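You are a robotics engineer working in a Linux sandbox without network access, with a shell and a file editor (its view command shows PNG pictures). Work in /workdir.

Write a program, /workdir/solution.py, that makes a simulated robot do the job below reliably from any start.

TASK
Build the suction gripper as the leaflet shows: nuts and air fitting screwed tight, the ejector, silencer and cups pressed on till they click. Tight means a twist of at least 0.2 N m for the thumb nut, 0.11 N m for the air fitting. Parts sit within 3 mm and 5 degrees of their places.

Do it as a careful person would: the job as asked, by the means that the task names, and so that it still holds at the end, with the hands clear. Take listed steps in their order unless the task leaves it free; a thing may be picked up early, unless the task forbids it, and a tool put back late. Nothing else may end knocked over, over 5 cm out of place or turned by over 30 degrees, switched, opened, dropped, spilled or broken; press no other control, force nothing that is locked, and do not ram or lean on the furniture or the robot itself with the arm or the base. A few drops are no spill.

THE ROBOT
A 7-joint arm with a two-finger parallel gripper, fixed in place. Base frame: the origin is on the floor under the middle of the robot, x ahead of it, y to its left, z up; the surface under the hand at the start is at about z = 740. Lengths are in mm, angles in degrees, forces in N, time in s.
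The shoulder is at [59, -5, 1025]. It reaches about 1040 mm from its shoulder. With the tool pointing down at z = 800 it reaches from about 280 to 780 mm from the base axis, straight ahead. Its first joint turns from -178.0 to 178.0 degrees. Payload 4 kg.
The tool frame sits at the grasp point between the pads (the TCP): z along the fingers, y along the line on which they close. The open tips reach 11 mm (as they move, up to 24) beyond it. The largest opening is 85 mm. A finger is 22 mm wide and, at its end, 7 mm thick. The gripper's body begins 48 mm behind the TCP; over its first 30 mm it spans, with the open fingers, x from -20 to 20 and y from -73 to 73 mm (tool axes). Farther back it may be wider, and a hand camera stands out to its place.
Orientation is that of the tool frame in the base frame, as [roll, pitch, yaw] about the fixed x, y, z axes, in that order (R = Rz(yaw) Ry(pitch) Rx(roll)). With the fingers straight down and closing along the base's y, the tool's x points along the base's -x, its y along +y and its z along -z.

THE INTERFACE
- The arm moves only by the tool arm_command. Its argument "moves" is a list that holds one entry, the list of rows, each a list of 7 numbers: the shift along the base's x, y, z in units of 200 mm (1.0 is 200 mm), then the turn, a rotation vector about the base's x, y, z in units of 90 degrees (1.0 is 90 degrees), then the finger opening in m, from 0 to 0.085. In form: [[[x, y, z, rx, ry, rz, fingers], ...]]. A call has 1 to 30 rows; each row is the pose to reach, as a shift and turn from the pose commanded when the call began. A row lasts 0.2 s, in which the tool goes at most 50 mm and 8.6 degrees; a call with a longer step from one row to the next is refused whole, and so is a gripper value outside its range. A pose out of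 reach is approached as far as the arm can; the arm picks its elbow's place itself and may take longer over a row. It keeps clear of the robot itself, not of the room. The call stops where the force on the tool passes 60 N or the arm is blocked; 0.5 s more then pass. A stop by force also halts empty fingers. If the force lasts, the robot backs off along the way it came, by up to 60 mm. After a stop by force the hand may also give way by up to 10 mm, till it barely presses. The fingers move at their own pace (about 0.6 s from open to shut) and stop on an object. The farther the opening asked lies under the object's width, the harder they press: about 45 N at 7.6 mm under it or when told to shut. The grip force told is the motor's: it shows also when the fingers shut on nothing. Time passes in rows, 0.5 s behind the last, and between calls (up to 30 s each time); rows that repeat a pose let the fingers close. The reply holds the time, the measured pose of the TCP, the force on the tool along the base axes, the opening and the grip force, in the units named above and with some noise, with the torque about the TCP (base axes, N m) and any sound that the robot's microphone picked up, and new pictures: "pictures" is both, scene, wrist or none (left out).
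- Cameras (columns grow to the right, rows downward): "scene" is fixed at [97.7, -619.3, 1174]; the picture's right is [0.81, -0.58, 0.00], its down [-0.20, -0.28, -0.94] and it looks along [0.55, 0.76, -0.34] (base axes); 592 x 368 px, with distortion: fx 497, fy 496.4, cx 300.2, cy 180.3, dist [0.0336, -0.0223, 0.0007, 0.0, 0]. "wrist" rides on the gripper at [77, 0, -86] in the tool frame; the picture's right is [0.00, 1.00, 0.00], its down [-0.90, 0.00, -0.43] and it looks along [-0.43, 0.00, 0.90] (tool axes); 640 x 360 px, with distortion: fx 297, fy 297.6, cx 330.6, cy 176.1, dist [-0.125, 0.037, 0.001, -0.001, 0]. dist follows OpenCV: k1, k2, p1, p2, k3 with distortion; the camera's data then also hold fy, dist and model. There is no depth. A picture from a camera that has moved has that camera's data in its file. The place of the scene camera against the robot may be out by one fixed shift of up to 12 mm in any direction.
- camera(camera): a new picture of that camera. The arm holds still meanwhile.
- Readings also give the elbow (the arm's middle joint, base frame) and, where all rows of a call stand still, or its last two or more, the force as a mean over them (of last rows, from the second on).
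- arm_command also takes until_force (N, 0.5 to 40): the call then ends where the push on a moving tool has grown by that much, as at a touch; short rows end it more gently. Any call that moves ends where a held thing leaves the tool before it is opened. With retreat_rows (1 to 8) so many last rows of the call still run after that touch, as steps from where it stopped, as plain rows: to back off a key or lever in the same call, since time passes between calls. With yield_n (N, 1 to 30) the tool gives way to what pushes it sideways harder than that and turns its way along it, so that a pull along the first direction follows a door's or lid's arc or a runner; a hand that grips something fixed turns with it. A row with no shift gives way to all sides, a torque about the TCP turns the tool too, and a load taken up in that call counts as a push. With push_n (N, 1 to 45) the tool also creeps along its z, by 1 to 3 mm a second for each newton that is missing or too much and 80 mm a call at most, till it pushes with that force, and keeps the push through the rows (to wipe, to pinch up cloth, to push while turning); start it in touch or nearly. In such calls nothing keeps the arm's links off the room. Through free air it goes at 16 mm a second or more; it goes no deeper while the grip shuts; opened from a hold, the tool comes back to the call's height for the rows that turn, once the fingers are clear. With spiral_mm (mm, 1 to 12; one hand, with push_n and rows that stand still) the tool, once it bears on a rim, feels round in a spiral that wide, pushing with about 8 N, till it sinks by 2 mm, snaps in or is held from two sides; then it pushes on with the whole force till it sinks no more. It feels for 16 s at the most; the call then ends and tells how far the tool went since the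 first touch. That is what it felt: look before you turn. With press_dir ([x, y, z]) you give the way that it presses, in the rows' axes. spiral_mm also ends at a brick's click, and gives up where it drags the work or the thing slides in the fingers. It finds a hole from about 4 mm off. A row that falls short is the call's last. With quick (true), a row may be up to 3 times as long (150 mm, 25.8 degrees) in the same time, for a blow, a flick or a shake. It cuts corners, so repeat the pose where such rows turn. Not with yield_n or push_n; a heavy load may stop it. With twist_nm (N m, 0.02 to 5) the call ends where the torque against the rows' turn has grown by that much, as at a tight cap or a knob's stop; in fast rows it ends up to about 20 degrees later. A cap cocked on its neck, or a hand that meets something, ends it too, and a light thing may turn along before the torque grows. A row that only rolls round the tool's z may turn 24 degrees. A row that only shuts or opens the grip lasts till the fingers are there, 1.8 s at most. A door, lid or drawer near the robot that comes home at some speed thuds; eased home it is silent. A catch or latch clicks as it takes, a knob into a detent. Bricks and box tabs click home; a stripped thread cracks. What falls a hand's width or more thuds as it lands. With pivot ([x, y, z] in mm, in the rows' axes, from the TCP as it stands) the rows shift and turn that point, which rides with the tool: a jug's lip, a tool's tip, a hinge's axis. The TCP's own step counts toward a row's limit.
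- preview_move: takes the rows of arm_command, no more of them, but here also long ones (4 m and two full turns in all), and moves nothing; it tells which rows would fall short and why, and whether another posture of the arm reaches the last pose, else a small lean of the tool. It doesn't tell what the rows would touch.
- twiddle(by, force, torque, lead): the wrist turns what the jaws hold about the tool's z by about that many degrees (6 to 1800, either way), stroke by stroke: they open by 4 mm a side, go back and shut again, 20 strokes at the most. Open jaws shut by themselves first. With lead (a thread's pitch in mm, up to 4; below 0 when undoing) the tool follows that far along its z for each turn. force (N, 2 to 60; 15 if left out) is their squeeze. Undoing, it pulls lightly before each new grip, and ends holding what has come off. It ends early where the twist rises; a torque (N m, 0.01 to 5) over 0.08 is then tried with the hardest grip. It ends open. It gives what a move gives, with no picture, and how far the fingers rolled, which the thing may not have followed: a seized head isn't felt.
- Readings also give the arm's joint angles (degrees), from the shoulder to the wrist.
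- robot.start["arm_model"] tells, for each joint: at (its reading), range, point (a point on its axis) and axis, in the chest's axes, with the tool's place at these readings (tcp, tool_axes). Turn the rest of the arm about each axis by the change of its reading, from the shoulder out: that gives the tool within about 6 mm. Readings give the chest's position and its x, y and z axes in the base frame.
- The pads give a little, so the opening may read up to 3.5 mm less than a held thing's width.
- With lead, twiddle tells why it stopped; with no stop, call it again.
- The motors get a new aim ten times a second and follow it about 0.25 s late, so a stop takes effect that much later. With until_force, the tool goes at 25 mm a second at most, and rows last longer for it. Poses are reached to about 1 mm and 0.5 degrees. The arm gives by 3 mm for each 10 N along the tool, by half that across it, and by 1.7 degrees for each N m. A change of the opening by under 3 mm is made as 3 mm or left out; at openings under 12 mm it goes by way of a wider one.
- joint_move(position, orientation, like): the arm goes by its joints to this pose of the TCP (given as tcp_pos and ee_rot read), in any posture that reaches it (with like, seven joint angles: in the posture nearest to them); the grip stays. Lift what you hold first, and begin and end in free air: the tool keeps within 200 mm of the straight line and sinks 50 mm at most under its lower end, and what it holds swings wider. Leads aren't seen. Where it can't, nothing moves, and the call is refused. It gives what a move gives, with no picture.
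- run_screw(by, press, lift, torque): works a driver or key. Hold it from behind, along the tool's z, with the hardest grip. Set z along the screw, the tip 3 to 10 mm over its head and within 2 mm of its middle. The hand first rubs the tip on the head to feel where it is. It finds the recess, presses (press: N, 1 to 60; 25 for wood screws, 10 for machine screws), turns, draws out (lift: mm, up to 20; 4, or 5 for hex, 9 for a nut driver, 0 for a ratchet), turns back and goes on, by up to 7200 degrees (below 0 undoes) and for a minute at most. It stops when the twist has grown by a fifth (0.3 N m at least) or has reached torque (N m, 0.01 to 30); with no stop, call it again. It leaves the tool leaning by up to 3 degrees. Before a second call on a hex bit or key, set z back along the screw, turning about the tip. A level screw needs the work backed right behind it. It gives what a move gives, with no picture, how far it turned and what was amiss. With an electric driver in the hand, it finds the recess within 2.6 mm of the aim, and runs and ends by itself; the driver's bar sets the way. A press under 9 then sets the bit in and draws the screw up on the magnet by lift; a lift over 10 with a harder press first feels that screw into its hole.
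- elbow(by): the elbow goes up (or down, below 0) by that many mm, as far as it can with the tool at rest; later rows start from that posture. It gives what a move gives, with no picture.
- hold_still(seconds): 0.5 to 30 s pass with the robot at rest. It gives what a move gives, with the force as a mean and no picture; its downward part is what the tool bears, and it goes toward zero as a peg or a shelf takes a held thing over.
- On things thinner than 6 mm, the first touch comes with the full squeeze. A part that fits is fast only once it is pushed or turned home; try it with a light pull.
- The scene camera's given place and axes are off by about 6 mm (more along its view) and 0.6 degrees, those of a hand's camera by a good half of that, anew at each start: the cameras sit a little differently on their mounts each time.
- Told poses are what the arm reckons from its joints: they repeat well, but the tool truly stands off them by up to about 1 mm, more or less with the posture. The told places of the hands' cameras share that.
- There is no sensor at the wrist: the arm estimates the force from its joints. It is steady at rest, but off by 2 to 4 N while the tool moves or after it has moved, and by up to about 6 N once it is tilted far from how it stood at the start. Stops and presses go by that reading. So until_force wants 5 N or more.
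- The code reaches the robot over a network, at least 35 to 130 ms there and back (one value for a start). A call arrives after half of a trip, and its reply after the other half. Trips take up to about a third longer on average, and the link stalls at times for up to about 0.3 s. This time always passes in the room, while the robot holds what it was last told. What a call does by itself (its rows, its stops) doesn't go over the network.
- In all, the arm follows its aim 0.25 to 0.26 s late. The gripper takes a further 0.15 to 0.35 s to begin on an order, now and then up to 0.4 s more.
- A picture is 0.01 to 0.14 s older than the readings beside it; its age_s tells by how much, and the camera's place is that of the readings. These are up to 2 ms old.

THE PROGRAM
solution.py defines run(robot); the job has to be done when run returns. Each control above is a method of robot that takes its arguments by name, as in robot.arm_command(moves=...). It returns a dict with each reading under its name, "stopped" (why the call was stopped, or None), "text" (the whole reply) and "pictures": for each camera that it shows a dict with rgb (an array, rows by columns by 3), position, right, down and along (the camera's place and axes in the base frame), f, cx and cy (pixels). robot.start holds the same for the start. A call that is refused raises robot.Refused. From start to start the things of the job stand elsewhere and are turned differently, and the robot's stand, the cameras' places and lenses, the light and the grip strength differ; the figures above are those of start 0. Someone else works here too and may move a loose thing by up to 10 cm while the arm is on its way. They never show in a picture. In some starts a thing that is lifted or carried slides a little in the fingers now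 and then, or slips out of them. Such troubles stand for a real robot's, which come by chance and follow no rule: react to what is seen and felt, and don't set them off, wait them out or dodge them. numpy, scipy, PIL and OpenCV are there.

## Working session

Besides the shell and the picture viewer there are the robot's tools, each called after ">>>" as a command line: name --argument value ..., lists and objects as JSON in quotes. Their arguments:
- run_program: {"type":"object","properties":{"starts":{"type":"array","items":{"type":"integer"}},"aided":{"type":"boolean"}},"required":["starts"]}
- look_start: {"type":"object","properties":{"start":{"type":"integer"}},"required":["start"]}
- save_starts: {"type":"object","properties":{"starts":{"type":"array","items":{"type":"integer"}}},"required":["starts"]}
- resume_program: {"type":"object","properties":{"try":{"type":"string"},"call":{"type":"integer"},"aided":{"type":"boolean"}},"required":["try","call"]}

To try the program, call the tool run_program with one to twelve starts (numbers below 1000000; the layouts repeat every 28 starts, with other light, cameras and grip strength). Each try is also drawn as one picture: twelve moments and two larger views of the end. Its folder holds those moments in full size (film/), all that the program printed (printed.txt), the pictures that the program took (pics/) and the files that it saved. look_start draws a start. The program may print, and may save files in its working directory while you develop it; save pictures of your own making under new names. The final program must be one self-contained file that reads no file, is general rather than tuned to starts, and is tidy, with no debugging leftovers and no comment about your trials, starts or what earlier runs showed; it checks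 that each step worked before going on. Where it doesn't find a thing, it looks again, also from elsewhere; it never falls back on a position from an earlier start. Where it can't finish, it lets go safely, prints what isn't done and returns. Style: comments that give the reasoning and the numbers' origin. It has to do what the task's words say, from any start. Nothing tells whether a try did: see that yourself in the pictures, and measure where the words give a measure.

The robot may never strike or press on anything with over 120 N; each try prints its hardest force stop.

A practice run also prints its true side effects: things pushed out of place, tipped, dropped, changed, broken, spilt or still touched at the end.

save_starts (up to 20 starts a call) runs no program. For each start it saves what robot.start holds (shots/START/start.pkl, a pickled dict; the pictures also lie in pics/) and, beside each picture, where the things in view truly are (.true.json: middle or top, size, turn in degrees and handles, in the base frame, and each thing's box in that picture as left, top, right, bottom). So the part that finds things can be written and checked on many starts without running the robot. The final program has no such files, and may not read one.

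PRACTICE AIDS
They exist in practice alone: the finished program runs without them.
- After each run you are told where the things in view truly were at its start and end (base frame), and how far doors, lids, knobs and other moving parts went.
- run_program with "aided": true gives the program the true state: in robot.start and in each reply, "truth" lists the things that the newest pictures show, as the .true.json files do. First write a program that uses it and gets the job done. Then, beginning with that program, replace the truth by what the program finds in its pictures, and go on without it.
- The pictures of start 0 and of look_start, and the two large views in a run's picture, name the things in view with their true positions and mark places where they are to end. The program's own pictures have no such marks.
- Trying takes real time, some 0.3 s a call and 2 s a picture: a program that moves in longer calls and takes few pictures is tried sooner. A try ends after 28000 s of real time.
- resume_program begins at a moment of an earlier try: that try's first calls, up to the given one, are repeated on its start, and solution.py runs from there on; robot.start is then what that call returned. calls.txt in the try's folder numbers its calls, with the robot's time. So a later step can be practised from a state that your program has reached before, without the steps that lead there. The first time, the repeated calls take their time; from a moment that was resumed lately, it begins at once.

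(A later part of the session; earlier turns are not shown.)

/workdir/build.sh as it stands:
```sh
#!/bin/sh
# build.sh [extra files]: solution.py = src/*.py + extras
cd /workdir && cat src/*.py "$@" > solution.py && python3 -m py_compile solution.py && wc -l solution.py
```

```bash
cd /workdir && cat src/30_view.py src/40_slab.py
```

```text
# ---------------------------------------------------------------- pictures

class Camera:
    """The hand camera: its lens, its mount (a Frame in tool axes, which the calibration corrects)
    and the colour that it gives to the grey board."""

    def __init__(self, picture, tool):
        self.focal = np.array([picture["f"], picture.get("fy", picture["f"])], np.float32)
        self.middle = np.array([picture["cx"], picture["cy"]], np.float32)
        self.dist = [float(k) for k in picture.get("dist", np.zeros(5))]
        axes = Rotation.from_matrix(np.column_stack([picture["right"], picture["down"], picture["along"]]))
        self.mount = self.told_mount = tool.to_local_frame(Frame(picture["position"], axes.as_matrix()))
        self.neutral = np.ones(3, np.float32)

    def pixels(self, local):
        depth = np.maximum(local[..., 2], 1.0)
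        x, y = local[..., 0] / depth, local[..., 1] / depth
        k1, k2, p1, p2, k3 = self.dist
        r2 = np.minimum(x * x + y * y, 3.0)     # the polynomial is only good inside the picture
        gain = 1 + r2 * (k1 + r2 * (k2 + r2 * k3))
        return np.stack([x * gain + 2 * p1 * x * y + p2 * (r2 + 2 * x * x),
                         y * gain + 2 * p2 * x * y + p1 * (r2 + 2 * y * y)], -1) * self.focal + self.middle

    def rays(self, pixels):
        matrix = np.array([[self.focal[0], 0, self.middle[0]], [0, self.focal[1], self.middle[1]], [0, 0, 1]])
        flat = cv2.undistortPoints(np.asarray(pixels, float).reshape(-1, 1, 2), matrix, np.array(self.dist))[:, 0]
        return unit(np.column_stack([flat, np.ones(len(flat))]))


class View:
    """A picture of the hand camera. Its pose is the tool's pose times the mount: the told place
    of the camera is up to 10 mm out."""

    def __init__(self, camera, rgb, tool, opening):
        self.camera, self.rgb, self.tool, self.opening = camera, np.ascontiguousarray(rgb), tool, opening
        self.grey = self.rgb.astype(np.float32).mean(-1)
        self.refresh()

    def refresh(self):
        """Takes up a new calibration."""
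        self.eye = self.tool.to_base_frame(self.camera.mount)
        self.known_maps = {}
        self.free = np.ones(self.grey.shape, np.uint8)
        fingers = [self.tool.to_base(box_corners(box)) for box in hand_boxes(self.opening)[:12]]
        self.free = cv2.erode(self.without(fingers), np.ones((7, 7), np.uint8))

    def project(self, points):
        return self.camera.pixels(self.eye.to_local(points))

    def without(self, covers):
        """The mask of the pixels that neither the fingers nor these convex bodies cover."""
        mask = self.free.copy()
        for corners in covers:
            cv2.fillConvexPoly(mask, cv2.convexHull(np.round(self.project(corners)).astype(np.int32)), 0)
        return mask

    def sees(self, points):
        """Whether points lie in the picture and off the fingers."""
        return sample(self.free, self.project(points), cv2.INTER_NEAREST) > 0

    def at(self, image, points):
        """An image's values where points show; NaN for those out of sight."""
        return np.where(self.sees(points), sample(image, self.project(points)), np.nan)

    def colour(self, name):
        """How surely each pixel has a colour, from 0 to 1. With the grey board as neutral, warmth
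        is log(red / blue) and green is the log of green over the other two. The cups have a warmth
        of -1.2; the bench a green of 0.17, the ejector 0.55. The warm things differ in green over
        warmth: brass 0.3, bronze 0.16, orange cloth 0, the fitting's red ring -0.28."""
        smooth = cv2.GaussianBlur(self.rgb.astype(np.float32), (0, 0), 0.6)
        r, g, b = cv2.split(np.log((smooth + 8) / self.camera.neutral))
        warmth, green = r - b, g - (r + b) / 2
        if name == "blue":
            return ramp(-warmth, 0.15, 0.95)
        if name == "green":
            return ramp(green, 0.2, 0.45) * ramp(warmth, 0.3, 0.1)
        if name == "bench":
            return ramp(green, 0.04, 0.13) * ramp(green, 0.42, 0.32) * ramp(np.abs(warmth), 0.45, 0.3)
        if name == "white":                  # it outshines the board, in strong light by only 30 %
            around = cv2.medianBlur(cv2.resize(self.grey, None, fx=0.25, fy=0.25).astype(np.uint8), 31)
            bright = (self.grey + 8) / (cv2.resize(around, self.grey.shape[::-1]).astype(np.float32) + 8)
            return ramp(bright, 1.0, 1.3) * ramp(np.hypot(warmth - 0.1, 3 * green), 0.5, 0.25)
        warm = ramp(warmth, 0.2, 0.95)
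        weight = warm * warm * warm
        hue = cv2.blur(green * weight, (5, 5)) / (cv2.blur(warmth * weight, (5, 5)) + 1e-3)
        return warm * {"gold": ramp(hue, 0.19, 0.25),
                       "bronze": ramp(hue, 0.05, 0.11) * ramp(hue, 0.28, 0.22),
                       "red": ramp(hue, -0.08, -0.17)}[name]

    def maps(self, name):
        """What the contours of a part are matched with: its colour, the brightness in steps of
        30 %, the bench's colour, and the mask of the pixels in sight."""
        if name not in self.known_maps:
            shade = np.log(cv2.GaussianBlur(self.grey, (0, 0), 0.6) + 15) / 0.3
            self.known_maps = {name: cv2.merge([self.colour(name), shade, self.colour("bench"),
                                                self.free.astype(np.float32)])}
        return self.known_maps[name]


def ramp(values, zero, one):
    return np.clip((values - zero) / (one - zero), 0, 1)


def sample(image, pixels, mode=cv2.INTER_LINEAR):
    """An image's values at pixels of any shape; 0 outside."""
    flat = np.asarray(pixels, np.float32).reshape(-1, 2)
    padded = np.concatenate([flat, np.zeros((-len(flat) % 1024 + 1024, 2), np.float32)])
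    values = cv2.remap(image, padded.reshape(-1, 1024, 2), None, mode)
    return values.reshape(len(padded), -1)[:len(flat)].reshape(pixels.shape[:-1] + image.shape[2:])


def mean_of_seen(values):
    """The mean along the first axis without the NaNs; 0 where there is nothing else."""
    return np.nansum(values, 0) / np.maximum(np.sum(~np.isnan(values), 0), 1)


def level_grid(centre, half, cell, height):
    """Points of a level grid; the first index runs along x, the second along y."""
    x, y = (np.arange(-(h // cell), h // cell + 1) * cell + c for c, h in zip(centre, half))
    return np.stack([*np.meshgrid(x, y, indexing="ij"), np.full((len(x), len(y)), float(height))], -1)


def disc(radius):
    return (norm(level_grid((0, 0), (radius, radius), 1, 0)) <= radius + 0.3).astype(np.uint8)


# ---------------------------------------------------------------- the board, the manifold, the plate

# Sizes here and below were measured in close-up pictures. Places on the manifold count from the
# middle of its top face, with x along its long side and y towards the ports.
BORES = [(-32, 4.5), (32, 4.5), (-32, -47.5), (32, -47.5)]
STUDS = [(-78, -21.5), (78, -21.5)]
VAC_PORT, AIR_PORT = (-40, 41.5), (40, 41.5)
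PLATE_PLACE = (0, -21.5)
PLATE_HOME = (*PLATE_PLACE, 10)      # the middle of the plate's top face when it is on


def brightness(view):
    return view.grey


def off_bench(view):
    return 100 - 60 * view.colour("bench")


class Slab:
    """A block that is known by its top face: an outline and discs (x, y, z, radius, shade).
    `contrast` says how much brighter the face is than what lies round it, a disc's shade how much
    brighter the disc is than the face. `blocks` are the boxes that stand on the face."""

    def __init__(self, half, thickness, contrast, discs=(), blocks=(), image=brightness):
        self.half, self.contrast, self.discs, self.image = np.array(half), contrast, discs, image
        self.boxes = np.array([(-half[0], half[0], -half[1], half[1], -thickness, 0), *blocks], float)
        self.frame = None
        points, outward, sign = [], [], []
        for k in (0, 1):
            for side in (-1, 1):
                for along in np.arange(3 - half[1 - k], half[1 - k] - 2, 4.0):
                    points.append([*np.roll([side * half[k], along], k), 0])
                    outward.append(side * np.eye(3)[k])
                    sign.append(-1 if contrast > 0 else 0)   # a dark block's sides are darker still
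        for x, y, z, radius, shade in discs:
            for way in heading(np.arange(0, 360, 15)):
                points.append([x, y, z] + radius * way)
                outward.append(way)
                sign.append(-np.sign(shade))
        self.points, self.outward, self.sign = np.array(points), np.array(outward), np.array(sign)

    def at(self, place, height=0.0):
        return self.frame.to_base([*place, height])

    def bodies(self):
        return [self.frame.to_base(box_corners(box)) for box in self.boxes]

    def search(self, views, centre, half, height):
        """Coarse place and yaw: correlates the face's pattern with the views laid on its level."""
        cell = self.half.max() / 48
        grid = level_grid(centre, half, cell, height)
        plans = [np.log(view.at(self.image(view), grid) + 10) for view in views]
        plan = mean_of_seen([plan - mean_of_seen(plan.ravel()) for plan in plans]).astype(np.float32)
        patch, best = level_grid((0, 0), (64 * cell, 64 * cell), cell, 0), -np.inf
        for yaw in range(0, 360, 4):
            local = (patch @ yawed(yaw))[..., :2]
            off = (np.abs(local) - self.half).max(-1) / cell
            pattern = self.contrast * balanced((off < 0) & (off > -5), (off > 0) & (off < 5))
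            for x, y, _, radius, shade in self.discs:
                off = norm(local - [x, y]) - radius
                pattern += 2 * shade / len(self.discs) * balanced(off < 0, (off > 0) & (off < 6))
            score = cv2.filter2D(plan, -1, pattern.astype(np.float32), borderType=cv2.BORDER_CONSTANT)
            if score.max() > best:
                best = score.max()
                self.frame = Frame(grid.reshape(-1, 3)[score.argmax()], yawed(yaw))

    def locate(self, views, centre, half, heights, doubt):
        """Searches at several heights and fits both ways round. Returns the best fit's share of edges."""
        frames = []
        for height in heights:
            self.search(views, centre, half, height)
            frames += self.frame.both_ways()
        return self.best_fit(frames, views, doubt)

    def best_fit(self, frames, views, doubt, covers=()):
        fits = []
        for self.frame in frames:
            fits.append((self.fit(views, doubt, (14, 10, 7, 5, 3, 2, 1.2), covers), self.frame))
        share, self.frame = max(fits, key=lambda fit: fit[0])
        return share

    def edges(self, view, image, visible, reach):
        """The contour points for which the view has an edge within `reach` mm: the points, the
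        edges' pixels and normals, and how many points were in sight."""
        points, outward = self.frame.to_base(self.points), self.outward @ self.frame.axes.T
        pixels = view.project(points)
        tangents = unit(view.project(points + np.cross(self.frame.axes[:, 2], outward)) - pixels)
        normals = tangents[:, ::-1] * [1, -1]
        normals *= np.sign(np.sum(normals * (view.project(points + outward) - pixels), -1))[:, None]
        span = max(2.5, reach * view.camera.focal[0] / norm(self.frame.origin - view.eye.origin))
        steps = np.arange(-span - 1, span + 1.01, 0.5)
        probes = pixels[:, None] + normals[:, None] * steps[:, None]
        shade = np.mean([sample(image, probes + k * tangents[:, None]) for k in (-1.2, 0, 1.2)], 0)
        slope = shade[:, 2:] - shade[:, :-2]
        slope = np.where(self.sign[:, None] == 0, np.abs(slope), slope * self.sign[:, None])
        # The steepest slope wins, nearer ones by preference; a parabola places it between the probes.
        rows, peak = np.arange(len(points)), np.argmax(slope * (1 - 0.5 * (steps[1:-1] / span) ** 2), 1)
        inner = np.clip(peak, 1, slope.shape[1] - 2)
        before, top, after = (slope[rows, inner + k] for k in (-1, 0, 1))
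        between = np.clip(0.25 * (after - before) / np.maximum(2 * top - before - after, 1e-6), -0.5, 0.5)
        pixels = pixels + normals * (steps[inner + 1] + between)[:, None]
        seen = (sample(visible, probes, cv2.INTER_NEAREST) > 0).all(1)
        found = seen & (peak == inner) & (top > 1.5 + 0.03 * shade[rows, inner + 1])     # over the grain
        return self.points[found], pixels[found], normals[found], seen.sum()

    def fit(self, views, doubt, reaches=(5, 2.5, 1.2), covers=(), mount_doubt=()):
        """Lays the contour onto the views' edges. `doubt` says how far the frame may be off (three
        shifts in mm, three turns in degrees); with `mount_doubt` the camera's mount is corrected
        as well. Returns the share of the visible contour that lies on an edge."""
        camera = views[0].camera
        first_frame, first_mount = self.frame, camera.mount
        images = [(view, self.image(view), view.without(covers)) for view in views]
        doubt = np.array([*doubt, *mount_doubt], float)
        step = np.zeros(len(doubt))

        def misses(step):
            frame = first_frame.nudged(step[:6])
            mount = first_mount.nudged(step[6:]) if mount_doubt else first_mount
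            offsets = []
            for view, (points, pixels, normals, _) in zip(views, edges):
                expected = camera.pixels(mount.to_local(view.tool.to_local(frame.to_base(points))))
                offsets.append(np.sum((expected - pixels) * normals, -1))
            return np.concatenate(offsets)

        for reach in reaches:
            edges = [self.edges(*image, reach) for image in images]
            step = robust_solve(misses, step, doubt, tolerance=0.4 * reach)
            self.frame = first_frame.nudged(step[:6])
            if mount_doubt:
                camera.mount = first_mount.nudged(step[6:])
                for view in views:
                    view.refresh()
        return np.sum(np.abs(misses(step)) < 1) / (20 + sum(edge[3] for edge in edges))


def balanced(plus, minus):
    """A pattern that measures the mean over one area less that over another."""
    return plus / plus.sum() - minus / minus.sum()


def robust_solve(misses, step, doubt, tolerance):
    """Gauss-Newton steps that give little weight to misses beyond the tolerance."""
    for _ in range(4):
        miss = misses(step)
        slopes = np.column_stack([(misses(step + e) - miss) / 0.01 for e in 0.01 * np.eye(len(step))])
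        weighted = slopes.T / (1 + (miss / tolerance) ** 2) / 4    # neighbours' errors go together
        step = step - np.linalg.solve(weighted @ slopes + np.diag(doubt ** -2), weighted @ miss + step / doubt ** 2)
    return step


def new_board():
    """The kit board with its two racks and the plate's rails; its x points away from the robot."""
    return Slab((165, 310), 10, 1.0, image=off_bench, blocks=[
        (-136, 136, 132, 164, 0, 8), (22, 136, -228, -194, 0, 8),
        (-151, -81, 51, 60, 0, 8), (-151, -81, -60, -51, 0, 8)])


def new_manifold():
    holes = [(*place, 0, 9, -1) for place in BORES] + [(*VAC_PORT, 0, 10, -1), (*AIR_PORT, 0, 7.7, -1)]
    return Slab((95, 63.1), 38, -0.5, holes + [(*place, 3.5, 10.8, 2) for place in STUDS],
                [(x - 4, x + 4, y - 4, y + 4, 0, 19) for x, y in STUDS])


def new_plate():
    holes = [(x, y - PLATE_PLACE[1], -0.8, 7.2, -1) for x, y in BORES] + [(x, 0, -0.8, 4.7, -1) for x, _ in STUDS]
    return Slab((92, 38), 6, 1.0, holes, [(-15, 15, -6, 6, 0, 18)])
```

```bash
cd /workdir && cat src/50_part.py
```

```text
# ---------------------------------------------------------------- the small parts

# How a contour shows in a picture.
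BY_COLOUR, BY_CONTRAST, DARK_INSIDE = 0, 1, 2


class Kind:
    """A turned part. Heights count from the end that goes down.

    spot        radius of the patch of colour that gives it away
    profile     its outline as (height, radius)
    grips       heights of the finger tips when it is taken for fitting, best first
    coloured    the range of heights that has the colour, the rest being steel
    holes       (height, radius) of dark holes in its ends
    either_end  whether it may go in both ways round
    may_drop    how far it may fall upright without toppling
    give        how far under its widest radius a pad still bears on it
    squash      how much narrower it gets in the full grip
    """

    def __init__(self, name, colour, spot, profile, grips, coloured=(-1, 99), holes=(), either_end=False,
                 may_drop=0.0, give=0.5, squash=0.0):
        self.name, self.colour, self.spot, self.either_end = name, colour, spot, either_end
        self.grips, self.may_drop, self.give, self.squash = grips, may_drop, give, squash
        heights, self.radii = np.array(profile, float).T
        self.length, self.radius = heights[-1], self.radii.max()
        self.heights = heights + 1e-3 * np.arange(len(heights))
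        self.coloured, self.holes = coloured, holes
        self.mark = (max(coloured[0], 0) + min(coloured[1], self.length)) / 2
        self.contours = None

    def radius_at(self, height):
        return np.interp(height, self.heights, self.radii, left=0, right=0)

    def first_hit(self, points, eye):
        """For rays from the eye through the points: whether they meet the part, how far beyond
        the points, and whether that spot is coloured."""
        beyond = np.arange(-self.length - self.radius, self.length + self.radius, 0.5)
        path = points[:, None] + unit(points - eye)[:, None] * beyond[:, None]
        inside = np.hypot(path[..., 0], path[..., 1]) < self.radius_at(path[..., 2])
        first, hit = inside.argmax(1), inside.any(1)
        height = path[np.arange(len(points)), first, 2]
        coloured = hit & (height > self.coloured[0]) & (height < self.coloured[1])
        return hit, np.where(hit, beyond[first], np.inf), coloured

    def contour(self, slant):
        """72 points of the contours seen from 190 mm at `slant` degrees off the axis (towards +y):
        place, outward normal, how the contour shows, and the length that each point stands for."""
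        eye = np.array([0, 190 * np.sin(np.radians(slant)), 190 * np.cos(np.radians(slant)) + self.length / 2])
        points, tangents, holes = [], [], []
        for index, (height, radius) in enumerate([*zip(self.heights, self.radii), *self.holes]):
            for way in heading(np.linspace(0, 360, int(4.2 * radius), endpoint=False)):
                points.append(radius * way + height * UP)
                tangents.append(np.cross(way, UP))
                holes.append(index >= len(self.heights))
        for side in (-1, 1):
            for height in np.arange(0.75, self.length, 1.5):
                points.append([side * self.radius_at(height), 0, height])
                tangents.append([side * (self.radius_at(height + 0.2) - self.radius_at(height - 0.2)), 0, 0.4])
                holes.append(False)
        points, holes = np.array(points), np.array(holes)
        normals = np.cross(unit(tangents), unit(points - eye))
        lengths = 1.5 * norm(normals)
        normals = unit(normals)
        normals[holes] *= np.sign(np.sum(normals * points * [1, 1, 0], -1))[holes, None]
        # Rays just inside and outside each point tell whether it shows, and how.
        hit_in, depth_in, colour_in = self.first_hit(points - 0.4 * normals, eye)
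        hit_out, depth_out, colour_out = self.first_hit(points + 0.4 * normals, eye)
        normals[~holes & np.where(colour_in != colour_out, colour_out, hit_out & ~hit_in)] *= -1
        outer = (hit_in != hit_out) | (colour_in != colour_out)
        in_front = np.minimum(depth_in, depth_out) > -1.5
        corner = in_front & hit_in & hit_out & (np.abs(points[:, 1]) > 0.01) & (np.minimum(depth_in, depth_out) < 1.5)
        shows = np.where(holes, DARK_INSIDE, np.where(colour_in != colour_out, BY_COLOUR, BY_CONTRAST))
        lengths *= np.where(holes, 2.0 * corner, np.where(outer, 1.0, 0.4 * corner))
        picks = np.searchsorted(np.cumsum(lengths), (np.arange(72) + 0.5) / 72 * lengths.sum())
        return points[picks] - self.length / 2 * UP, normals[picks], shows[picks], lengths.sum() / 72

    def evidence(self, view, centres, axes, width):
        """How well a view bears out each of many poses, probing `width` mm to both sides of the
        contours: the sum over the contour's length, and the length that was in sight."""
        if self.contours is None:
            self.contours = [np.array(c, np.float32) for c in zip(*map(self.contour, range(0, 181, 10)))]
        centres, axes = view.eye.to_local(centres), axes @ view.eye.axes
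        across = unit(np.cross(axes, centres) + 1e-6)
        frames = np.stack([across, np.cross(axes, across), axes], 1).astype(np.float32)
        points, normals, shows, length = (c[np.round(angle(axes, -centres) / 10).astype(int)] for c in self.contours)
        points, normals = points @ frames + centres[:, None].astype(np.float32), width * normals @ frames
        maps = view.maps(self.colour)
        inner, outer = (sample(maps, view.camera.pixels(points + side * normals)) for side in (-1, 1))
        colour, shade, bench = np.moveaxis(inner - outer, -1, 0)[:3]
        contrast = np.hypot(shade, bench)
        value = np.select([shows == BY_COLOUR, shows == DARK_INSIDE], [colour, np.tanh(-shade / 2)],
                          np.tanh(contrast) - 0.3 * inner[..., 2])
        seen = inner[..., 3] * outer[..., 3]
        # A stretch without an edge counts against the pose, or the longest contour would always win.
        return length * np.sum(seen * (value - 0.2), 1), length * seen.sum(1)


# The filter measures 16 by 14 mm, but its colour ends 0.4 mm inside that outline. As it is nearly as
# wide as long, that matters for telling whether it stands or lies.
FILTER = Kind("filter", "bronze", 5.5, [(0, 7.6), (13.6, 7.6)], grips=(6, 8), either_end=True, may_drop=6)
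STEM = Kind("stem", "gold", 3, [(0, 8.5), (9, 8.5), (9, 11.8), (12, 11.8), (12, 6.2), (47, 6.2), (49, 4), (58, 4)],
            grips=(24, 32), coloured=(49, 99))
NUT = Kind("thumb nut", "gold", 9, [(0, 7.5), (4.5, 7.5), (4.5, 13.8), (14, 13.8)], grips=(5.5, 7),
           holes=[(0, 4.6), (14, 4.1)], may_drop=6)
FITTING = Kind("air fitting", "red", 4, [(0, 6), (7, 6), (7, 10.7), (28, 10.7), (28, 9), (32, 9)], grips=(20,),
               coloured=(28.2, 99))
EJECTOR = Kind("ejector", "green", 11, [(0, 9), (22, 9), (22, 10.8), (47, 10.8), (47, 6), (55, 6)], grips=(34,))
SILENCER = Kind("silencer", "white", 9, [(0, 11.5), (27, 11.5), (30, 9)], grips=(12, 17), holes=[(0, 6.5)], may_drop=1)
CUP = Kind("cup", "blue", 11, [(0, 8.8), (9, 8.8), (11.5, 13.3), (14.5, 13.3), (16.7, 10), (19, 14.4), (22, 14.4),
                               (24, 10.5), (30, 16)], grips=(12, 17), give=3.0, squash=14.0)
KINDS = [CUP, EJECTOR, NUT, FILTER, FITTING, STEM, SILENCER]


class Part:
    """A part's middle and its axis, which points to the end that is to go up."""

    def __init__(self, kind, centre, axis, score=0.0):
        self.kind, self.centre, self.axis, self.score = kind, np.array(centre, float), unit(axis), score

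    @property
    def stands(self):
        return self.axis[2] > 0.99999

    @property
    def plausible(self):
        """True parts score 0.25 to 0.6; a lying stem less, as its steel hardly stands out."""
        return self.score > (0.08 if self.kind is STEM and not self.stands else 0.2)

    def to_base(self, frame):
        return Part(self.kind, frame.to_base(self.centre), frame.axes @ self.axis, self.score)

    def to_local(self, frame):
        return Part(self.kind, frame.to_local(self.centre), self.axis @ frame.axes, self.score)

    def at(self, height):
        return self.centre + np.multiply.outer(height - self.kind.length / 2, self.axis)

    def distance(self, points):
        """How far points lie outside the part."""
        along = np.clip((points - self.centre) @ self.axis, -self.kind.length / 2, self.kind.length / 2)
        off = points - self.centre - np.multiply.outer(along, self.axis)
        beyond = off @ self.axis
        across = np.sqrt(np.maximum(np.sum(off ** 2, -1) - beyond ** 2, 0))
        radius = self.kind.radius_at(np.clip(along + self.kind.length / 2, 0.01, self.kind.length - 0.01))
        return np.hypot(beyond, np.maximum(across - radius, 0))

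    def showing(self, view):
        """How much of the part's colour a view has where its top would be; NaN if out of sight."""
        height = min(self.kind.coloured[1], self.kind.length) - 2
        values = view.at(view.maps(self.kind.colour)[..., 0],
                         self.at(height) + 0.65 * self.kind.radius_at(height) * heading(np.arange(0, 360, 30)))
        return mean_of_seen(values) if np.isfinite(values).sum() > 3 else np.nan

    def surface(self, spacing=2.0):
        heights = np.union1d(np.arange(0, self.kind.length, spacing), self.kind.heights)
        first, second = basis(self.axis)
        ring = heading(np.arange(0, 360, 5 * spacing)) @ np.array([first, second, self.axis])
        return (self.at(heights)[:, None] + self.kind.radius_at(heights)[:, None, None] * ring).reshape(-1, 3)


class Fitter:
    """Fits one kind of part, which has to rest on the `ground` (a Relief), to some views."""

    # Stages of the search: (probe width, scatter) in mm.
    COARSE = [(4, 3), (3.5, 2.5), (3, 2), (2.5, 1.5), (2, 1.5), (2, 1), (1.5, 1), (1.5, 0.8), (1, 0.7)]
    FINE = [(1.2, 0.8), (1, 0.6), (1, 0.5), (0.8, 0.4), (0.8, 0.4), (0.8, 0.3), (0.8, 0.25), (0.8, 0.2)]

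    def __init__(self, kind, views, ground):
        self.kind, self.views, self.ground = kind, views, ground

    def rims(self, centres, axes):
        """Points on the part's rims, among them the lowest of each."""
        level = unit(np.cross(axes, UP + 1e-6))
        ring = heading(np.arange(0, 360, 45)) @ np.stack([level, np.cross(axes, level), axes], 1)
        middles = centres[:, None] + (self.kind.heights - self.kind.length / 2)[:, None] * axes[:, None]
        return (middles[:, :, None] + self.kind.radii[:, None, None] * ring[:, None]).reshape(len(centres), -1, 3)

    def misfit(self, centres, axes):
        """How far poses sink into the ground or float over it; its steps are known to 2 or 3 mm.
        Both halves of a part need a support, but the second may be a thing that is not mapped."""
        rims = self.rims(centres, axes)
        gaps = np.maximum(rims[..., 2] - self.ground.with_margin(3)[self.ground.cells(rims)], 0)
        ahead = np.sum((rims - centres[:, None]) * (axes * [1, 1, 0] + [1e-6, 0, 0])[:, None], -1) > 0
        first, second = np.sort([np.where(half, gaps, 99).min(1) for half in (ahead, ~ahead)], 0)
        return np.maximum(self.ground.rise(rims, -2), 0) + first + np.minimum(second, 8) / 3

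    def scores(self, centres, axes, width):
        total, length = np.sum([self.kind.evidence(view, centres, axes, width) for view in self.views], 0)
        return total - 0.03 * length * np.minimum(self.misfit(centres, axes), 10)

    def climb(self, centres, axes, stages, shifts=np.eye(3), swings=np.eye(3)):
        """Improves several poses side by side. At each stage it scatters trial poses round each one,
        along the given directions of shift and swing, and moves it to the mean of the best."""
        chance = np.random.default_rng(0)
        lever = np.hypot(self.kind.length / 2.5, self.kind.radius / 2)
        for width, scatter in stages:
            steps = chance.normal(0, scatter, (2, 20, 3))
            steps = np.hstack([steps, -steps])
            trial_centres = centres[:, None] + steps[0] @ shifts
            trial_axes = unit(axes[:, None] + steps[1] @ swings / lever)
            value = self.scores(trial_centres.reshape(-1, 3), trial_axes.reshape(-1, 3), width)
            best = np.argsort(-value.reshape(len(centres), -1))[:, :6, None]
            centres = np.take_along_axis(trial_centres, best, 1).mean(1)
            axes = unit(np.take_along_axis(trial_axes, best, 1).mean(1))
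        return centres, axes

    def best(self, centres, axes):
        """The best of some poses as a Part. Its score is the evidence per length of contour."""
        value = self.scores(centres, axes, 1.0)
        centre, axis = centres[value.argmax()], axes[value.argmax()]
        length = sum(self.kind.evidence(view, centre[None], axis[None], 1.0)[1][0] for view in self.views)
        if self.kind.either_end and axis[2] < 0:
            axis = -axis
        return Part(self.kind, centre, axis, value.max() / (length + 20))

    def from_spot(self, spot):
        """Fits a part, lying any way, whose coloured stretch was seen near `spot`."""
        kind, index = self.kind, np.arange(400)
        rise = 1 - index / 399 * (1 if kind.either_end else 2)
        axes = heading(137.508 * index) * np.sqrt(1 - rise ** 2)[:, None] + rise[:, None] * UP   # an even spiral
        centres = spot - (kind.mark - kind.length / 2) * axes
        sight = sum(unit(view.eye.origin - spot) for view in self.views)
        for _ in range(2):     # a spot is least sure along the line of sight
            centres = centres + self.ground.rise(self.rims(centres, axes), 0)[:, None] * sight / sight[2]
        value = self.scores(centres, axes, 3.0)
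        seeds = []
        for _ in range(7):
            seeds.append(value.argmax())
            value[angle(axes, axes[seeds[-1]]) < 25] = -np.inf
        part = self.best(*self.climb(centres[seeds], axes[seeds], self.COARSE))
        # Ends that look alike are told apart only in the fine fit, so it tries both ways round.
        part = self.best(*self.climb(np.array([part.centre] * 2), np.array([part.axis, -part.axis]), self.FINE))
        # A small tilt cannot last: the lowest thing to lean on tips a nut by 15 degrees.
        on_end, tilt = self.on_end(part.at(kind.mark)), angle(np.abs(part.axis), UP)
        if (norm(on_end.at(kind.mark) - part.at(kind.mark)) < kind.radius + 4
                and on_end.score > np.interp(tilt, [10, 13, 45], [0.6, 0.85, 1]) * part.score):
            return on_end
        return part

    def on_end(self, place):
        """Fits a part that stands near a place, upright or upside down."""
        foot = self.ground.with_margin(2)[self.ground.cells(place)]
        centres = np.array([[*place[:2], foot + self.kind.length / 2]] * 2)
        stages = self.COARSE[1::2] + self.FINE + self.FINE[-2:]
        return self.best(*self.climb(centres, np.array([UP, -UP]), stages, np.diag([1, 1, 0]), np.zeros((3, 3))))


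def colour_spots(kind, views, lowest, highest):
    """Places in space where the views agree on a spot of a kind's colour and size, best first."""
    images, lines = [], []
    for view in views:
        size = kind.spot * view.camera.focal[0] / (view.eye.origin[2] - lowest - 20)
        colour = view.maps(kind.colour)[..., 0] * view.free
        image = blurred(colour, size) - blurred(colour, 2 * size)
        images.append(image)
        rows, columns = np.nonzero((image > 0.07) & (image == cv2.dilate(image, np.ones((9, 9), np.uint8))))
        if len(rows):
            rays = view.camera.rays(np.column_stack([columns, rows])) @ view.eye.axes.T
            rays = rays[rays[:, 2] < -0.4]
            lengths = (np.arange(lowest, highest, 1.5) - view.eye.origin[2]) / rays[:, 2:]
            lines.append(view.eye.origin + rays[:, None] * lengths[..., None])
    if not lines:
        return []
    lines = np.vstack(lines)
    values = np.array([view.at(np.minimum(image, 0.3), lines) for view, image in zip(views, images)])
    second = np.sort(np.nan_to_num(values), 0)[-2]            # it takes two views to fix a place
    agreement = mean_of_seen(values) + second
    rows, best = np.arange(len(lines)), agreement.argmax(1)
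    return [lines[row, best[row]] for row in np.argsort(-agreement[rows, best]) if second[row, best[row]] > 0.06]


def blurred(image, size):
    """Nearly a Gaussian blur, at a cost that does not grow with its size."""
    width = 2 * int(size) + 1
    for _ in range(3):
        image = cv2.blur(image, (width, width))
    return image
```

```bash
cd /workdir && cat src/60_bench.py src/70_eyes.py
```

```text
# ---------------------------------------------------------------- the leaflet

class Seat:
    """Where a part goes on the manifold. `mouth` and `home` are the heights of the part's lower end
    over the manifold's top where it meets its seat and where it ends. `entry` is the range of depths
    under the mouth at which it stops in a light touch once it has found the seat; on the rim it stops
    higher. A thread is its pitch and the torque at which the task calls it tight. A part that does not
    bottom in that range is let go there, and drops home."""

    def __init__(self, kind, place, mouth, home, entry, thread=None, clicks=False, bottoms=True):
        self.kind, self.place, self.mouth, self.home = kind, place, mouth, home
        self.entry, self.thread, self.clicks, self.bottoms = entry, thread, clicks, bottoms

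    def part(self, manifold):
        return Part(self.kind, manifold.at(self.place, self.home + self.kind.length / 2), UP)


# The leaflet's order; the plate goes on before the nuts.
SEATS = [*(Seat(FILTER, place, 0, -24, (3.6, 5), bottoms=False) for place in BORES),
         *(Seat(STEM, place, 0, -9.5, (7, 12)) for place in BORES),
         *(Seat(NUT, place, 19, 10, (0.6, 4), thread=(1.25, 0.2)) for place in STUDS),
         Seat(FITTING, AIR_PORT, 0, -5, (0.6, 5), thread=(1.0, 0.11)),
         Seat(EJECTOR, VAC_PORT, 0, -22, (5.5, 20), clicks=True),
         Seat(SILENCER, VAC_PORT, 33, 24, (5.5, 11), clicks=True),
         *(Seat(CUP, place, 48, 39, (5.5, 12), clicks=True) for place in BORES)]


# ---------------------------------------------------------------- what is on the bench

def lying_flat(doubt):
    """The doubt about a slab that can only slide and turn on its base."""
    return doubt, doubt, 0.01, 0.01, 0.01, doubt


def under_plate(plate):
    """The manifold's frame from that of the plate on it."""
    return Frame(plate.to_base(-np.array(PLATE_HOME)), plate.axes)


class Bench:
    """All that the pictures have told about the things on the bench."""

    def __init__(self):
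        self.board, self.manifold, self.plate = new_board(), new_manifold(), new_plate()
        self.loose, self.fitted = [], []
        self.mounted, self.clamped = [], False      # the seats that are filled; whether the plate is on
        self.clutter = None

    @property
    def level(self):
        return self.board.frame.origin[2] - 10

    def plate_home(self):
        return Frame(self.manifold.frame.to_base(PLATE_HOME), self.manifold.frame.axes)

    def follow_manifold(self):
        """The manifold is loose, and what is fitted to it goes along."""
        self.fitted = [seat.part(self.manifold) for seat in self.mounted]
        if self.clamped:
            self.plate.frame = self.plate_home()

    def find_manifold(self, views, covers=(), least=0.55):
        """Follows small shifts of the manifold. Returns whether it was seen: a true fit has some
        70 % of the contour on edges, a false one 30 %."""
        manifold, before = self.manifold, self.manifold.frame
        covers = [*covers, *(part.surface(4) for part in self.fitted)]
        share, doubt, reaches = 0, 3, (5, 2.5, 1.2)
        if self.clamped:     # the plate hides much of the manifold, so it leads; it has 0.5 mm of play
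            share = self.plate.fit(views, lying_flat(doubt), reaches, covers)
            manifold.frame, doubt, reaches = under_plate(self.plate.frame), 0.5, (1.5, 1.2)
        share = max(share, manifold.fit(views, lying_flat(doubt), reaches, covers + self.plate.bodies()))
        if share < least:
            manifold.frame = before
        self.follow_manifold()
        return share >= least

    def search_manifold(self, views):
        """Finds the manifold after a larger move; under the plate, by that."""
        manifold, before = self.manifold, self.manifold.frame
        if self.clamped:
            self.plate.locate(views, before.origin, (260, 260), before.origin[2:] + 10, lying_flat(7))
            manifold.best_fit(map(under_plate, self.plate.frame.both_ways()), views, lying_flat(1), self.plate.bodies())
        else:
            manifold.locate(views, before.origin, (260, 260), before.origin[2:], lying_flat(7))
        self.follow_manifold()
        if self.find_manifold(views):
            return True
        manifold.frame = before
        self.follow_manifold()
        return False

    def over_manifold(self, point):
        return (np.abs(self.manifold.frame.to_local(point)[:2]) < self.manifold.half).all()

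    def map_clutter(self, views):
        """Whatever is neither board nor bare bench in every view is some larger thing: the bin,
        the cloth, the leaflet. Its height is a guess that rises inwards like the leaflet's slope."""
        grid = level_grid((0, 0), (420, 540), 3, -10)
        places = self.board.frame.to_base(grid)
        bare = np.any([view.at(cv2.blur(view.colour("bench"), (3, 3)), places) > 0.55 for view in views], 0)
        bare = cv2.morphologyEx(bare.astype(np.uint8), cv2.MORPH_OPEN, disc(1))
        _, patches, sizes, _ = cv2.connectedComponentsWithStats(bare)
        bare = (patches > 0) & (sizes[patches, cv2.CC_STAT_AREA] > 300)  # not the green in drawings
        front = grid[:, 0, 0][np.argmax(bare.sum(1) > 100)]              # the bench ends here
        taken = ~bare & (grid[..., 0] > front + 6) & (np.abs(grid[..., :2]) > self.board.half + 6).any(-1)
        taken = cv2.morphologyEx(taken.astype(np.uint8), cv2.MORPH_OPEN, disc(6))   # drops the small parts
        inside = 3 * cv2.distanceTransform(taken, cv2.DIST_L2, 3)
        self.clutter = np.where(taken, np.minimum(70 + 1.2 * inside, 190), 0).astype(np.float32)

    def clutter_at(self, points):
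        """How high the larger things may stand over the bench at these places."""
        cells = self.board.frame.to_local(points)[..., 1::-1] / 3 + np.array(self.clutter.shape[::-1]) // 2
        return sample(self.clutter, cells, cv2.INTER_NEAREST)

    def find_parts(self, views, centre, radius, sure=0):
        """Updates the loose parts within a circle, and returns all that the views show there. Only
        within `sure` mm of its centre are they good enough to tell that a part has gone."""
        def off(point):
            return norm((point - centre)[:2])

        found = []
        for kind in KINDS:
            tried, fits = [], []
            for spot in colour_spots(kind, views, self.level + 2, self.level + 100):
                if (off(spot) > radius + 30 or any(norm(spot - other) < kind.spot + 4 for other in tried)
                        or self.clutter_at(spot) > 95 or any(part.distance(spot) < 3 for part in self.fitted + found)):
                    continue
                tried.append(spot)
                near = [view for view in views if view.sees(spot)]
                near.sort(key=lambda view: norm(view.eye.origin - spot))
                fits.append(Fitter(kind, near[:4], self.ground(spot)).from_spot(spot))
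            for part in sorted(fits, key=lambda part: -part.score):
                overlaps = any(min(other.distance(part.centre), part.distance(other.centre)) < 3
                               for other in self.fitted + found)
                # What seems to lie well inside a larger thing is the cloth or a drawing on the leaflet.
                if part.plausible and not overlaps and self.clutter_at(part.centre) < 85:
                    found.append(part)
        found = [part for part in found if off(part.centre) < radius]
        known = [part for part in self.loose if off(part.centre) >= sure
                 and all(norm(part.centre - other.centre) > 12 for other in found)]
        for part in known:                   # one that was missed is doubtful, but still an obstacle
            part.score *= 0.5 if off(part.centre) < radius else 1
        # The kit has no spares, so any more than the open seats take are illusions or have gone. But as
        # a new find at the pictures' rim may be the illusion, it does not push a well-seen part off the map.
        ranked = sorted(found + known, key=lambda part: -part.score - 0.15 * (part in found))
        self.loose = []
        for kind in filter(self.lacking, KINDS):
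            for rank, part in enumerate(part for part in ranked if part.kind is kind):
                if rank < self.lacking(kind) or (part.score > 0.24 and (part in known or off(part.centre) < sure)):
                    self.loose.append(part)
        return found

    def lacking(self, kind):
        """How many parts of a kind are still to be fitted."""
        return sum(seat.kind is kind and seat not in self.mounted for seat in SEATS)

    def loose_parts(self, kind):
        return [part for part in self.loose if part.kind is kind]

    def ground(self, place):
        """What a loose part may rest on near a place."""
        return Relief(self, place, (80, 80), 1, self.fitted)


class Relief:
    """A height map of a piece of the bench."""

    def __init__(self, bench, centre, half, cell, parts, slabs=None, clutter=False):
        grid = level_grid(centre[:2], half, cell, bench.level)
        self.corner, self.cell, self.grid = grid[0, 0, :2], cell, grid
        self.heights = (bench.level + (bench.clutter_at(grid) if clutter else 0 * grid[..., 2])).astype(np.float32)
        for slab in (bench.board, bench.manifold, bench.plate) if slabs is None else slabs:
            up = slab.frame.axes[:, 2]
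            for box in slab.boxes:
                top = grid + UP * ((box[5] - (grid - slab.frame.origin) @ up) / up[2])[..., None]
                local = slab.frame.to_local(top)[..., :2]
                covered = ((local > box[[0, 2]]) & (local < box[[1, 3]])).all(-1)
                self.heights[covered] = np.maximum(self.heights, top[..., 2])[covered]
        for part in parts:
            points = part.surface(1.0)
            points = points[(np.abs(points[:, :2] - centre[:2]) < half).all(1)]
            layer = np.zeros_like(self.heights)
            np.maximum.at(layer, self.cells(points), points[:, 2])
            if len(points):
                layer = cv2.morphologyEx(layer, cv2.MORPH_CLOSE, disc(part.kind.radius // cell + 1))   # fills its top
                self.heights = np.maximum(self.heights, layer)
        self.widened = {}

    def cells(self, points):
        return tuple(np.clip(((points[..., k] - self.corner[k]) / self.cell + 0.5).astype(np.int32), 0, size - 1)
                     for k, size in enumerate(self.heights.shape))

    def with_margin(self, margin):
        """The map with everything widened by a margin, or narrowed by one below 0."""
        if margin not in self.widened:
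            change = cv2.dilate if margin > 0 else cv2.erode
            self.widened[margin] = change(self.heights, disc(abs(margin) / self.cell))
        return self.widened[margin]

    def rise(self, points, margin):
        """How far each set of points has to go up to be above the map."""
        return np.max(self.with_margin(margin)[self.cells(points)] - points[..., 2], -1)


# ---------------------------------------------------------------- moving about and looking

BENCH_LEVEL = 740.0                          # as the task gives it; a touch then tells it exactly
MOUNT_DOUBT = (3, 3, 3, 0.6, 0.6, 0.6)       # mm and degrees
PLATE_DOUBT = (10, 10, 10, 20, 20, 5)        # it may lean on something

# Surveys to try in turn for a part that is missing: (spread, twist).
SEARCHES = [(1.0, 0), (1.35, 0), (1.15, 30), (0.8, -30)]


class Rover:
    """The arm on the bench: it moves clear of what is known and takes the pictures that tell more."""

    def __init__(self, robot):
        self.arm, self.bench = Arm(robot), Bench()
        self.camera = Camera(robot.start["pictures"]["wrist"], self.arm.tool)
        self.load = np.zeros((0, 3))         # points of what the hand holds, in tool axes

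    def surroundings(self):
        bench = self.bench
        return Relief(bench, bench.board.frame.origin, (420, 540), 3, bench.loose + bench.fitted, clutter=True)

    def lacking_height(self, relief, points):
        """How far sets of points have to go up to pass 15 mm over all that is known, and 6 mm over
        any loose part that may stand on the board where none is known."""
        tallest = STEM.length if self.bench.lacking(STEM) else FITTING.length
        return np.maximum(relief.rise(points, 12) + 15, self.bench.level + 10 + tallest + 6 - points[..., 2].min(-1))

    def go_home(self):
        """High over the bench, in the arm's plain posture."""
        arm = self.arm
        pos = np.array([[*arm.pos[:2], max(arm.pos[2], 1000)]])
        arm.line(arm.within_reach(pos, arm.rot[None])[0])
        with suppress(Mishap):
            arm.unwind(arm.shoulder + [430, 50, 40], hand_down(0.0, 12))

    def go(self, pos, rot, **options):
        """Travels to a pose; if the arm's posture does not allow that, by way of its plain one."""
        arm = self.arm
        if abs(arm.joints[2]) > 40:          # the elbow has swung aside to spare the last joint
            arm.call("elbow", by=300)
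        if not self.travel(pos, rot, **options) and arm.fell_short:
            self.go_home()
            self.travel(pos, rot, **options)
        if arm.stopped:
            raise Mishap(arm.stopped)

    def travel(self, pos, rot, **options):
        """To a pose by a way that is clear of everything, but no higher: what slips out of the
        fingers should not fall far."""
        arm = self.arm
        places, turns = arm.route(pos, rot)
        if self.bench.clutter is not None:
            # The fingers may open or close on the way, and closing tips reach up to 13 mm farther.
            points = np.vstack([hand_points(arm.width, 1.5), hand_points(arm.opening or arm.width, 1.5), self.load])
            rise = self.lacking_height(self.surroundings(), places[:, None] + points @ turns.transpose(0, 2, 1))
            heights = places[:, 2] + np.maximum(rise, 0)
            heights = np.minimum(np.maximum.accumulate(heights), np.maximum.accumulate(heights[::-1])[::-1])
            if rise.max() > 0:               # rows cut corners, so it rises a step early and sinks a step late
                places[:, 2] = np.max([heights, np.r_[heights[1:], 0], np.r_[0, heights[:-1]]], 0)
        places = arm.within_reach(places, turns)
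        return arm.along([(places[:1], turns[:1]), (places, turns), ([pos], [rot])], **options)

    def view(self):
        """The picture that came with the last move, or a new one."""
        arm = self.arm
        if not arm.reply.get("pictures"):
            arm.shift(0, rest=0, picture=True)
        return View(self.camera, arm.reply["pictures"]["wrist"]["rgb"], arm.tool, max(arm.width, 1))

    def look(self, target, offset, lean=12, yaw=None):
        """Takes a picture that has the target at `offset` in the camera's axes, or farther off
        where things are in the hand's way. The hand leans as the arm's reach needs it."""
        arm, mount = self.arm, self.camera.mount
        yaw = bearing(target - arm.shoulder) if yaw is None else yaw
        relief = self.surroundings() if self.bench.clutter is not None else None
        for change in sorted(range(-30, 50, 4), key=abs):
            rot = hand_down(yaw, lean + change)
            for farther in np.arange(1, 2.5, 0.1):
                pos = target - rot @ mount.to_base(farther * np.array(offset))
                if relief is None or self.lacking_height(relief, pos + hand_points(85, 1.5) @ rot.T) < 0:
                    break
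            if 0.38 < arm.posture(pos, rot)[0] < 0.96:
                break
        arm.opening = 85.0
        with suppress(Mishap):               # a picture from where it stopped serves too
            self.go(pos, rot, rest=2, picture=True)
        return self.view()

    def look_round(self, place, distance):
        """Three views of a place from different sides."""
        ways = np.array([(-0.4, -0.25, 1), (0, 0.4, 1.1), (0.4, -0.25, 1)])
        return [self.look(place, way * distance) for way in ways]

    def survey(self, spread=1.0, twist=0.0):
        """Twelve overlapping views of the board and the bench round it."""
        board = self.bench.board
        return [self.look(board.at((spread * x, spread * y * way)), (0, -30, 270), lean, board.frame.yaw + twist)
                for x, lean, way in ((-150, 8, 1), (0, 18, -1), (160, 30, 1)) for y in (-280, -95, 95, 280)]

    def take_stock(self):
        """Calibrates the camera on the manifold and maps the bench."""
        arm, bench = self.arm, self.bench
        self.go_home()
        # The search begins in the middle of the arm's reach; two far views span most of the bench.
        ahead = np.array([arm.shoulder[0] + 510, arm.shoulder[1] + 75, BENCH_LEVEL])
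        for aside in ([0, 0, 0], [90, -110, 0], [-60, 130, 0], [90, 130, 0]):
            far = [self.look(ahead + aside + [0, side, 0], (0, -90, 430), yaw=0) for side in (-110, 110)]
            close = self.calibrate(far, ahead)
            if close:
                break
        else:
            raise Unfinished("the manifold was not found")
        self.balance(close)
        for view in far + close:
            view.refresh()
        bench.board.search(far, ahead, (480, 640), bench.manifold.frame.origin[2] - 38)
        bench.board.frame = min(bench.board.frame.both_ways(), key=lambda frame: abs(frame.yaw))
        bench.board.fit(far, (10, 10, 0.1, 0.05, 0.05, 3), (12, 6, 3))
        self.touch_manifold()
        views = self.survey()
        bench.manifold.fit(far + close + views, (3, 3, 0.01, 0.05, 0.05, 1), (3, 2, 1.2), mount_doubt=MOUNT_DOUBT)
        bench.board.frame.origin[2] = bench.manifold.frame.origin[2] - 38
        if bench.board.fit(views, (5, 5, 0.01, 0.01, 0.01, 2), (5, 3, 2)) < 0.4:
            bench.board.locate(views, ahead, (480, 640), bench.board.frame.origin[2:], (10, 10, 0.01, 0.01, 0.01, 3))
            bench.board.frame = min(bench.board.frame.both_ways(), key=lambda frame: abs(frame.yaw))
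        bench.plate.locate(views, bench.board.frame.origin, (300, 440), [bench.level + 24], PLATE_DOUBT)
        bench.map_clutter(views + far)
        bench.find_parts(views, bench.board.frame.origin, 600)
        for search in SEARCHES[1:3]:         # a part that is not on the map could get knocked
            if any(len(bench.loose_parts(kind)) < bench.lacking(kind) for kind in KINDS):
                bench.find_parts(self.survey(*search), bench.board.frame.origin, 600)

    def calibrate(self, far, ahead):
        """Finds the manifold in two far views, and corrects the camera's mount from three close ones
        between which the hand only turns about its own axis. Returns those, or None if it failed."""
        arm, manifold, camera = self.arm, self.bench.manifold, self.camera
        top = BENCH_LEVEL + 48               # the board is 10 mm thick, the manifold 38
        camera.mount = camera.told_mount
        for view in far:
            view.refresh()
        manifold.search(far, ahead, (360, 460), top)
        rough = manifold.frame.origin
        if max(manifold.locate([view], rough, (150, 150), [top], (10, 10, 10, 1, 1, 5)) for view in far) < 0.4:
            return None
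        frames, close = [], []
        for yaw in bearing(rough - arm.shoulder) + np.array([-100, 0, 100]):
            rot = hand_down(yaw)
            self.go(arm.within_reach(rough[None] + 100 * UP, rot[None])[0], rot, rest=3, picture=True)
            close.append(self.view())
            manifold.locate(close[-1:], rough, (150, 150), [top], (10, 10, 10, 1, 1, 5))
            frames.append(manifold.frame)
        # Each view puts the manifold off its true place by the mount's error, turned with the hand.
        rows = np.vstack([np.hstack([np.eye(3), -view.tool.axes]) for view in close] + [[0, 0, 1, 0, 0, 0]])
        solution = np.linalg.lstsq(rows, np.hstack([frame.origin for frame in frames] + [top]), rcond=None)[0]
        manifold.frame = Frame(solution[:3], frames[1].axes)
        camera.mount = Frame(camera.mount.origin + solution[3:], camera.mount.axes)
        for view in far + close:
            view.refresh()
        share = manifold.fit(far + close, (3, 3, 1, 1, 1, 1), (3, 2, 1.2), mount_doubt=MOUNT_DOUBT)
        return close if share > 0.6 else None

    def balance(self, views):
        """Takes the board round the manifold, the commonest thing there, as neutral grey."""
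        grid = level_grid((0, 0), (135, 80), 3, -38)
        ring = self.bench.manifold.frame.to_base(grid[(np.abs(grid[..., :2]) > (105, 72)).any(-1)])
        colours = np.vstack([sample(view.rgb, view.project(ring))[view.sees(ring)] for view in views]) + 8.0
        colours = colours[colours.mean(1) > np.percentile(colours.mean(1), 40)]
        self.camera.neutral = np.median(colours / colours.mean(1, keepdims=True), 0).astype(np.float32)

    def touch_manifold(self):
        """Pictures leave heights least sure; a touch with the shut tips ties them to the arm's."""
        arm, manifold = self.arm, self.bench.manifold
        arm.opening = 0.0
        top = manifold.at(PLATE_PLACE, tip_reach(0))
        arm.line(top + 12 * UP, rest=3)
        if arm.line(top - 10 * UP, step=1.2, rest=0, until_force=6) or arm.fell_short:
            raise Mishap("the manifold's top was not felt")
        manifold.frame = Frame([*manifold.frame.origin[:2], arm.pos[2] - tip_reach(0)], yawed(manifold.frame.yaw))
        arm.shift(90 * UP)
```

```bash
cd /workdir && ./build.sh && cp -r src tmp/src_027 && cp solution.py tmp/solution_027.py && python3 -m pyflakes solution.py 2>&1 | head; grep -n -i -E "truth|open\(|pickle|imwrite|start [0-9]|trial" solution.py | head -20
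```

```text
2024 solution.py
python3.13: No module named pyflakes
808:        """Improves several poses side by side. At each stage it scatters trial poses round each one,
815:            trial_centres = centres[:, None] + steps[0] @ shifts
816:            trial_axes = unit(axes[:, None] + steps[1] @ swings / lever)
817:            value = self.scores(trial_centres.reshape(-1, 3), trial_axes.reshape(-1, 3), width)
819:            centres = np.take_along_axis(trial_centres, best, 1).mean(1)
820:            axes = unit(np.take_along_axis(trial_axes, best, 1).mean(1))
```

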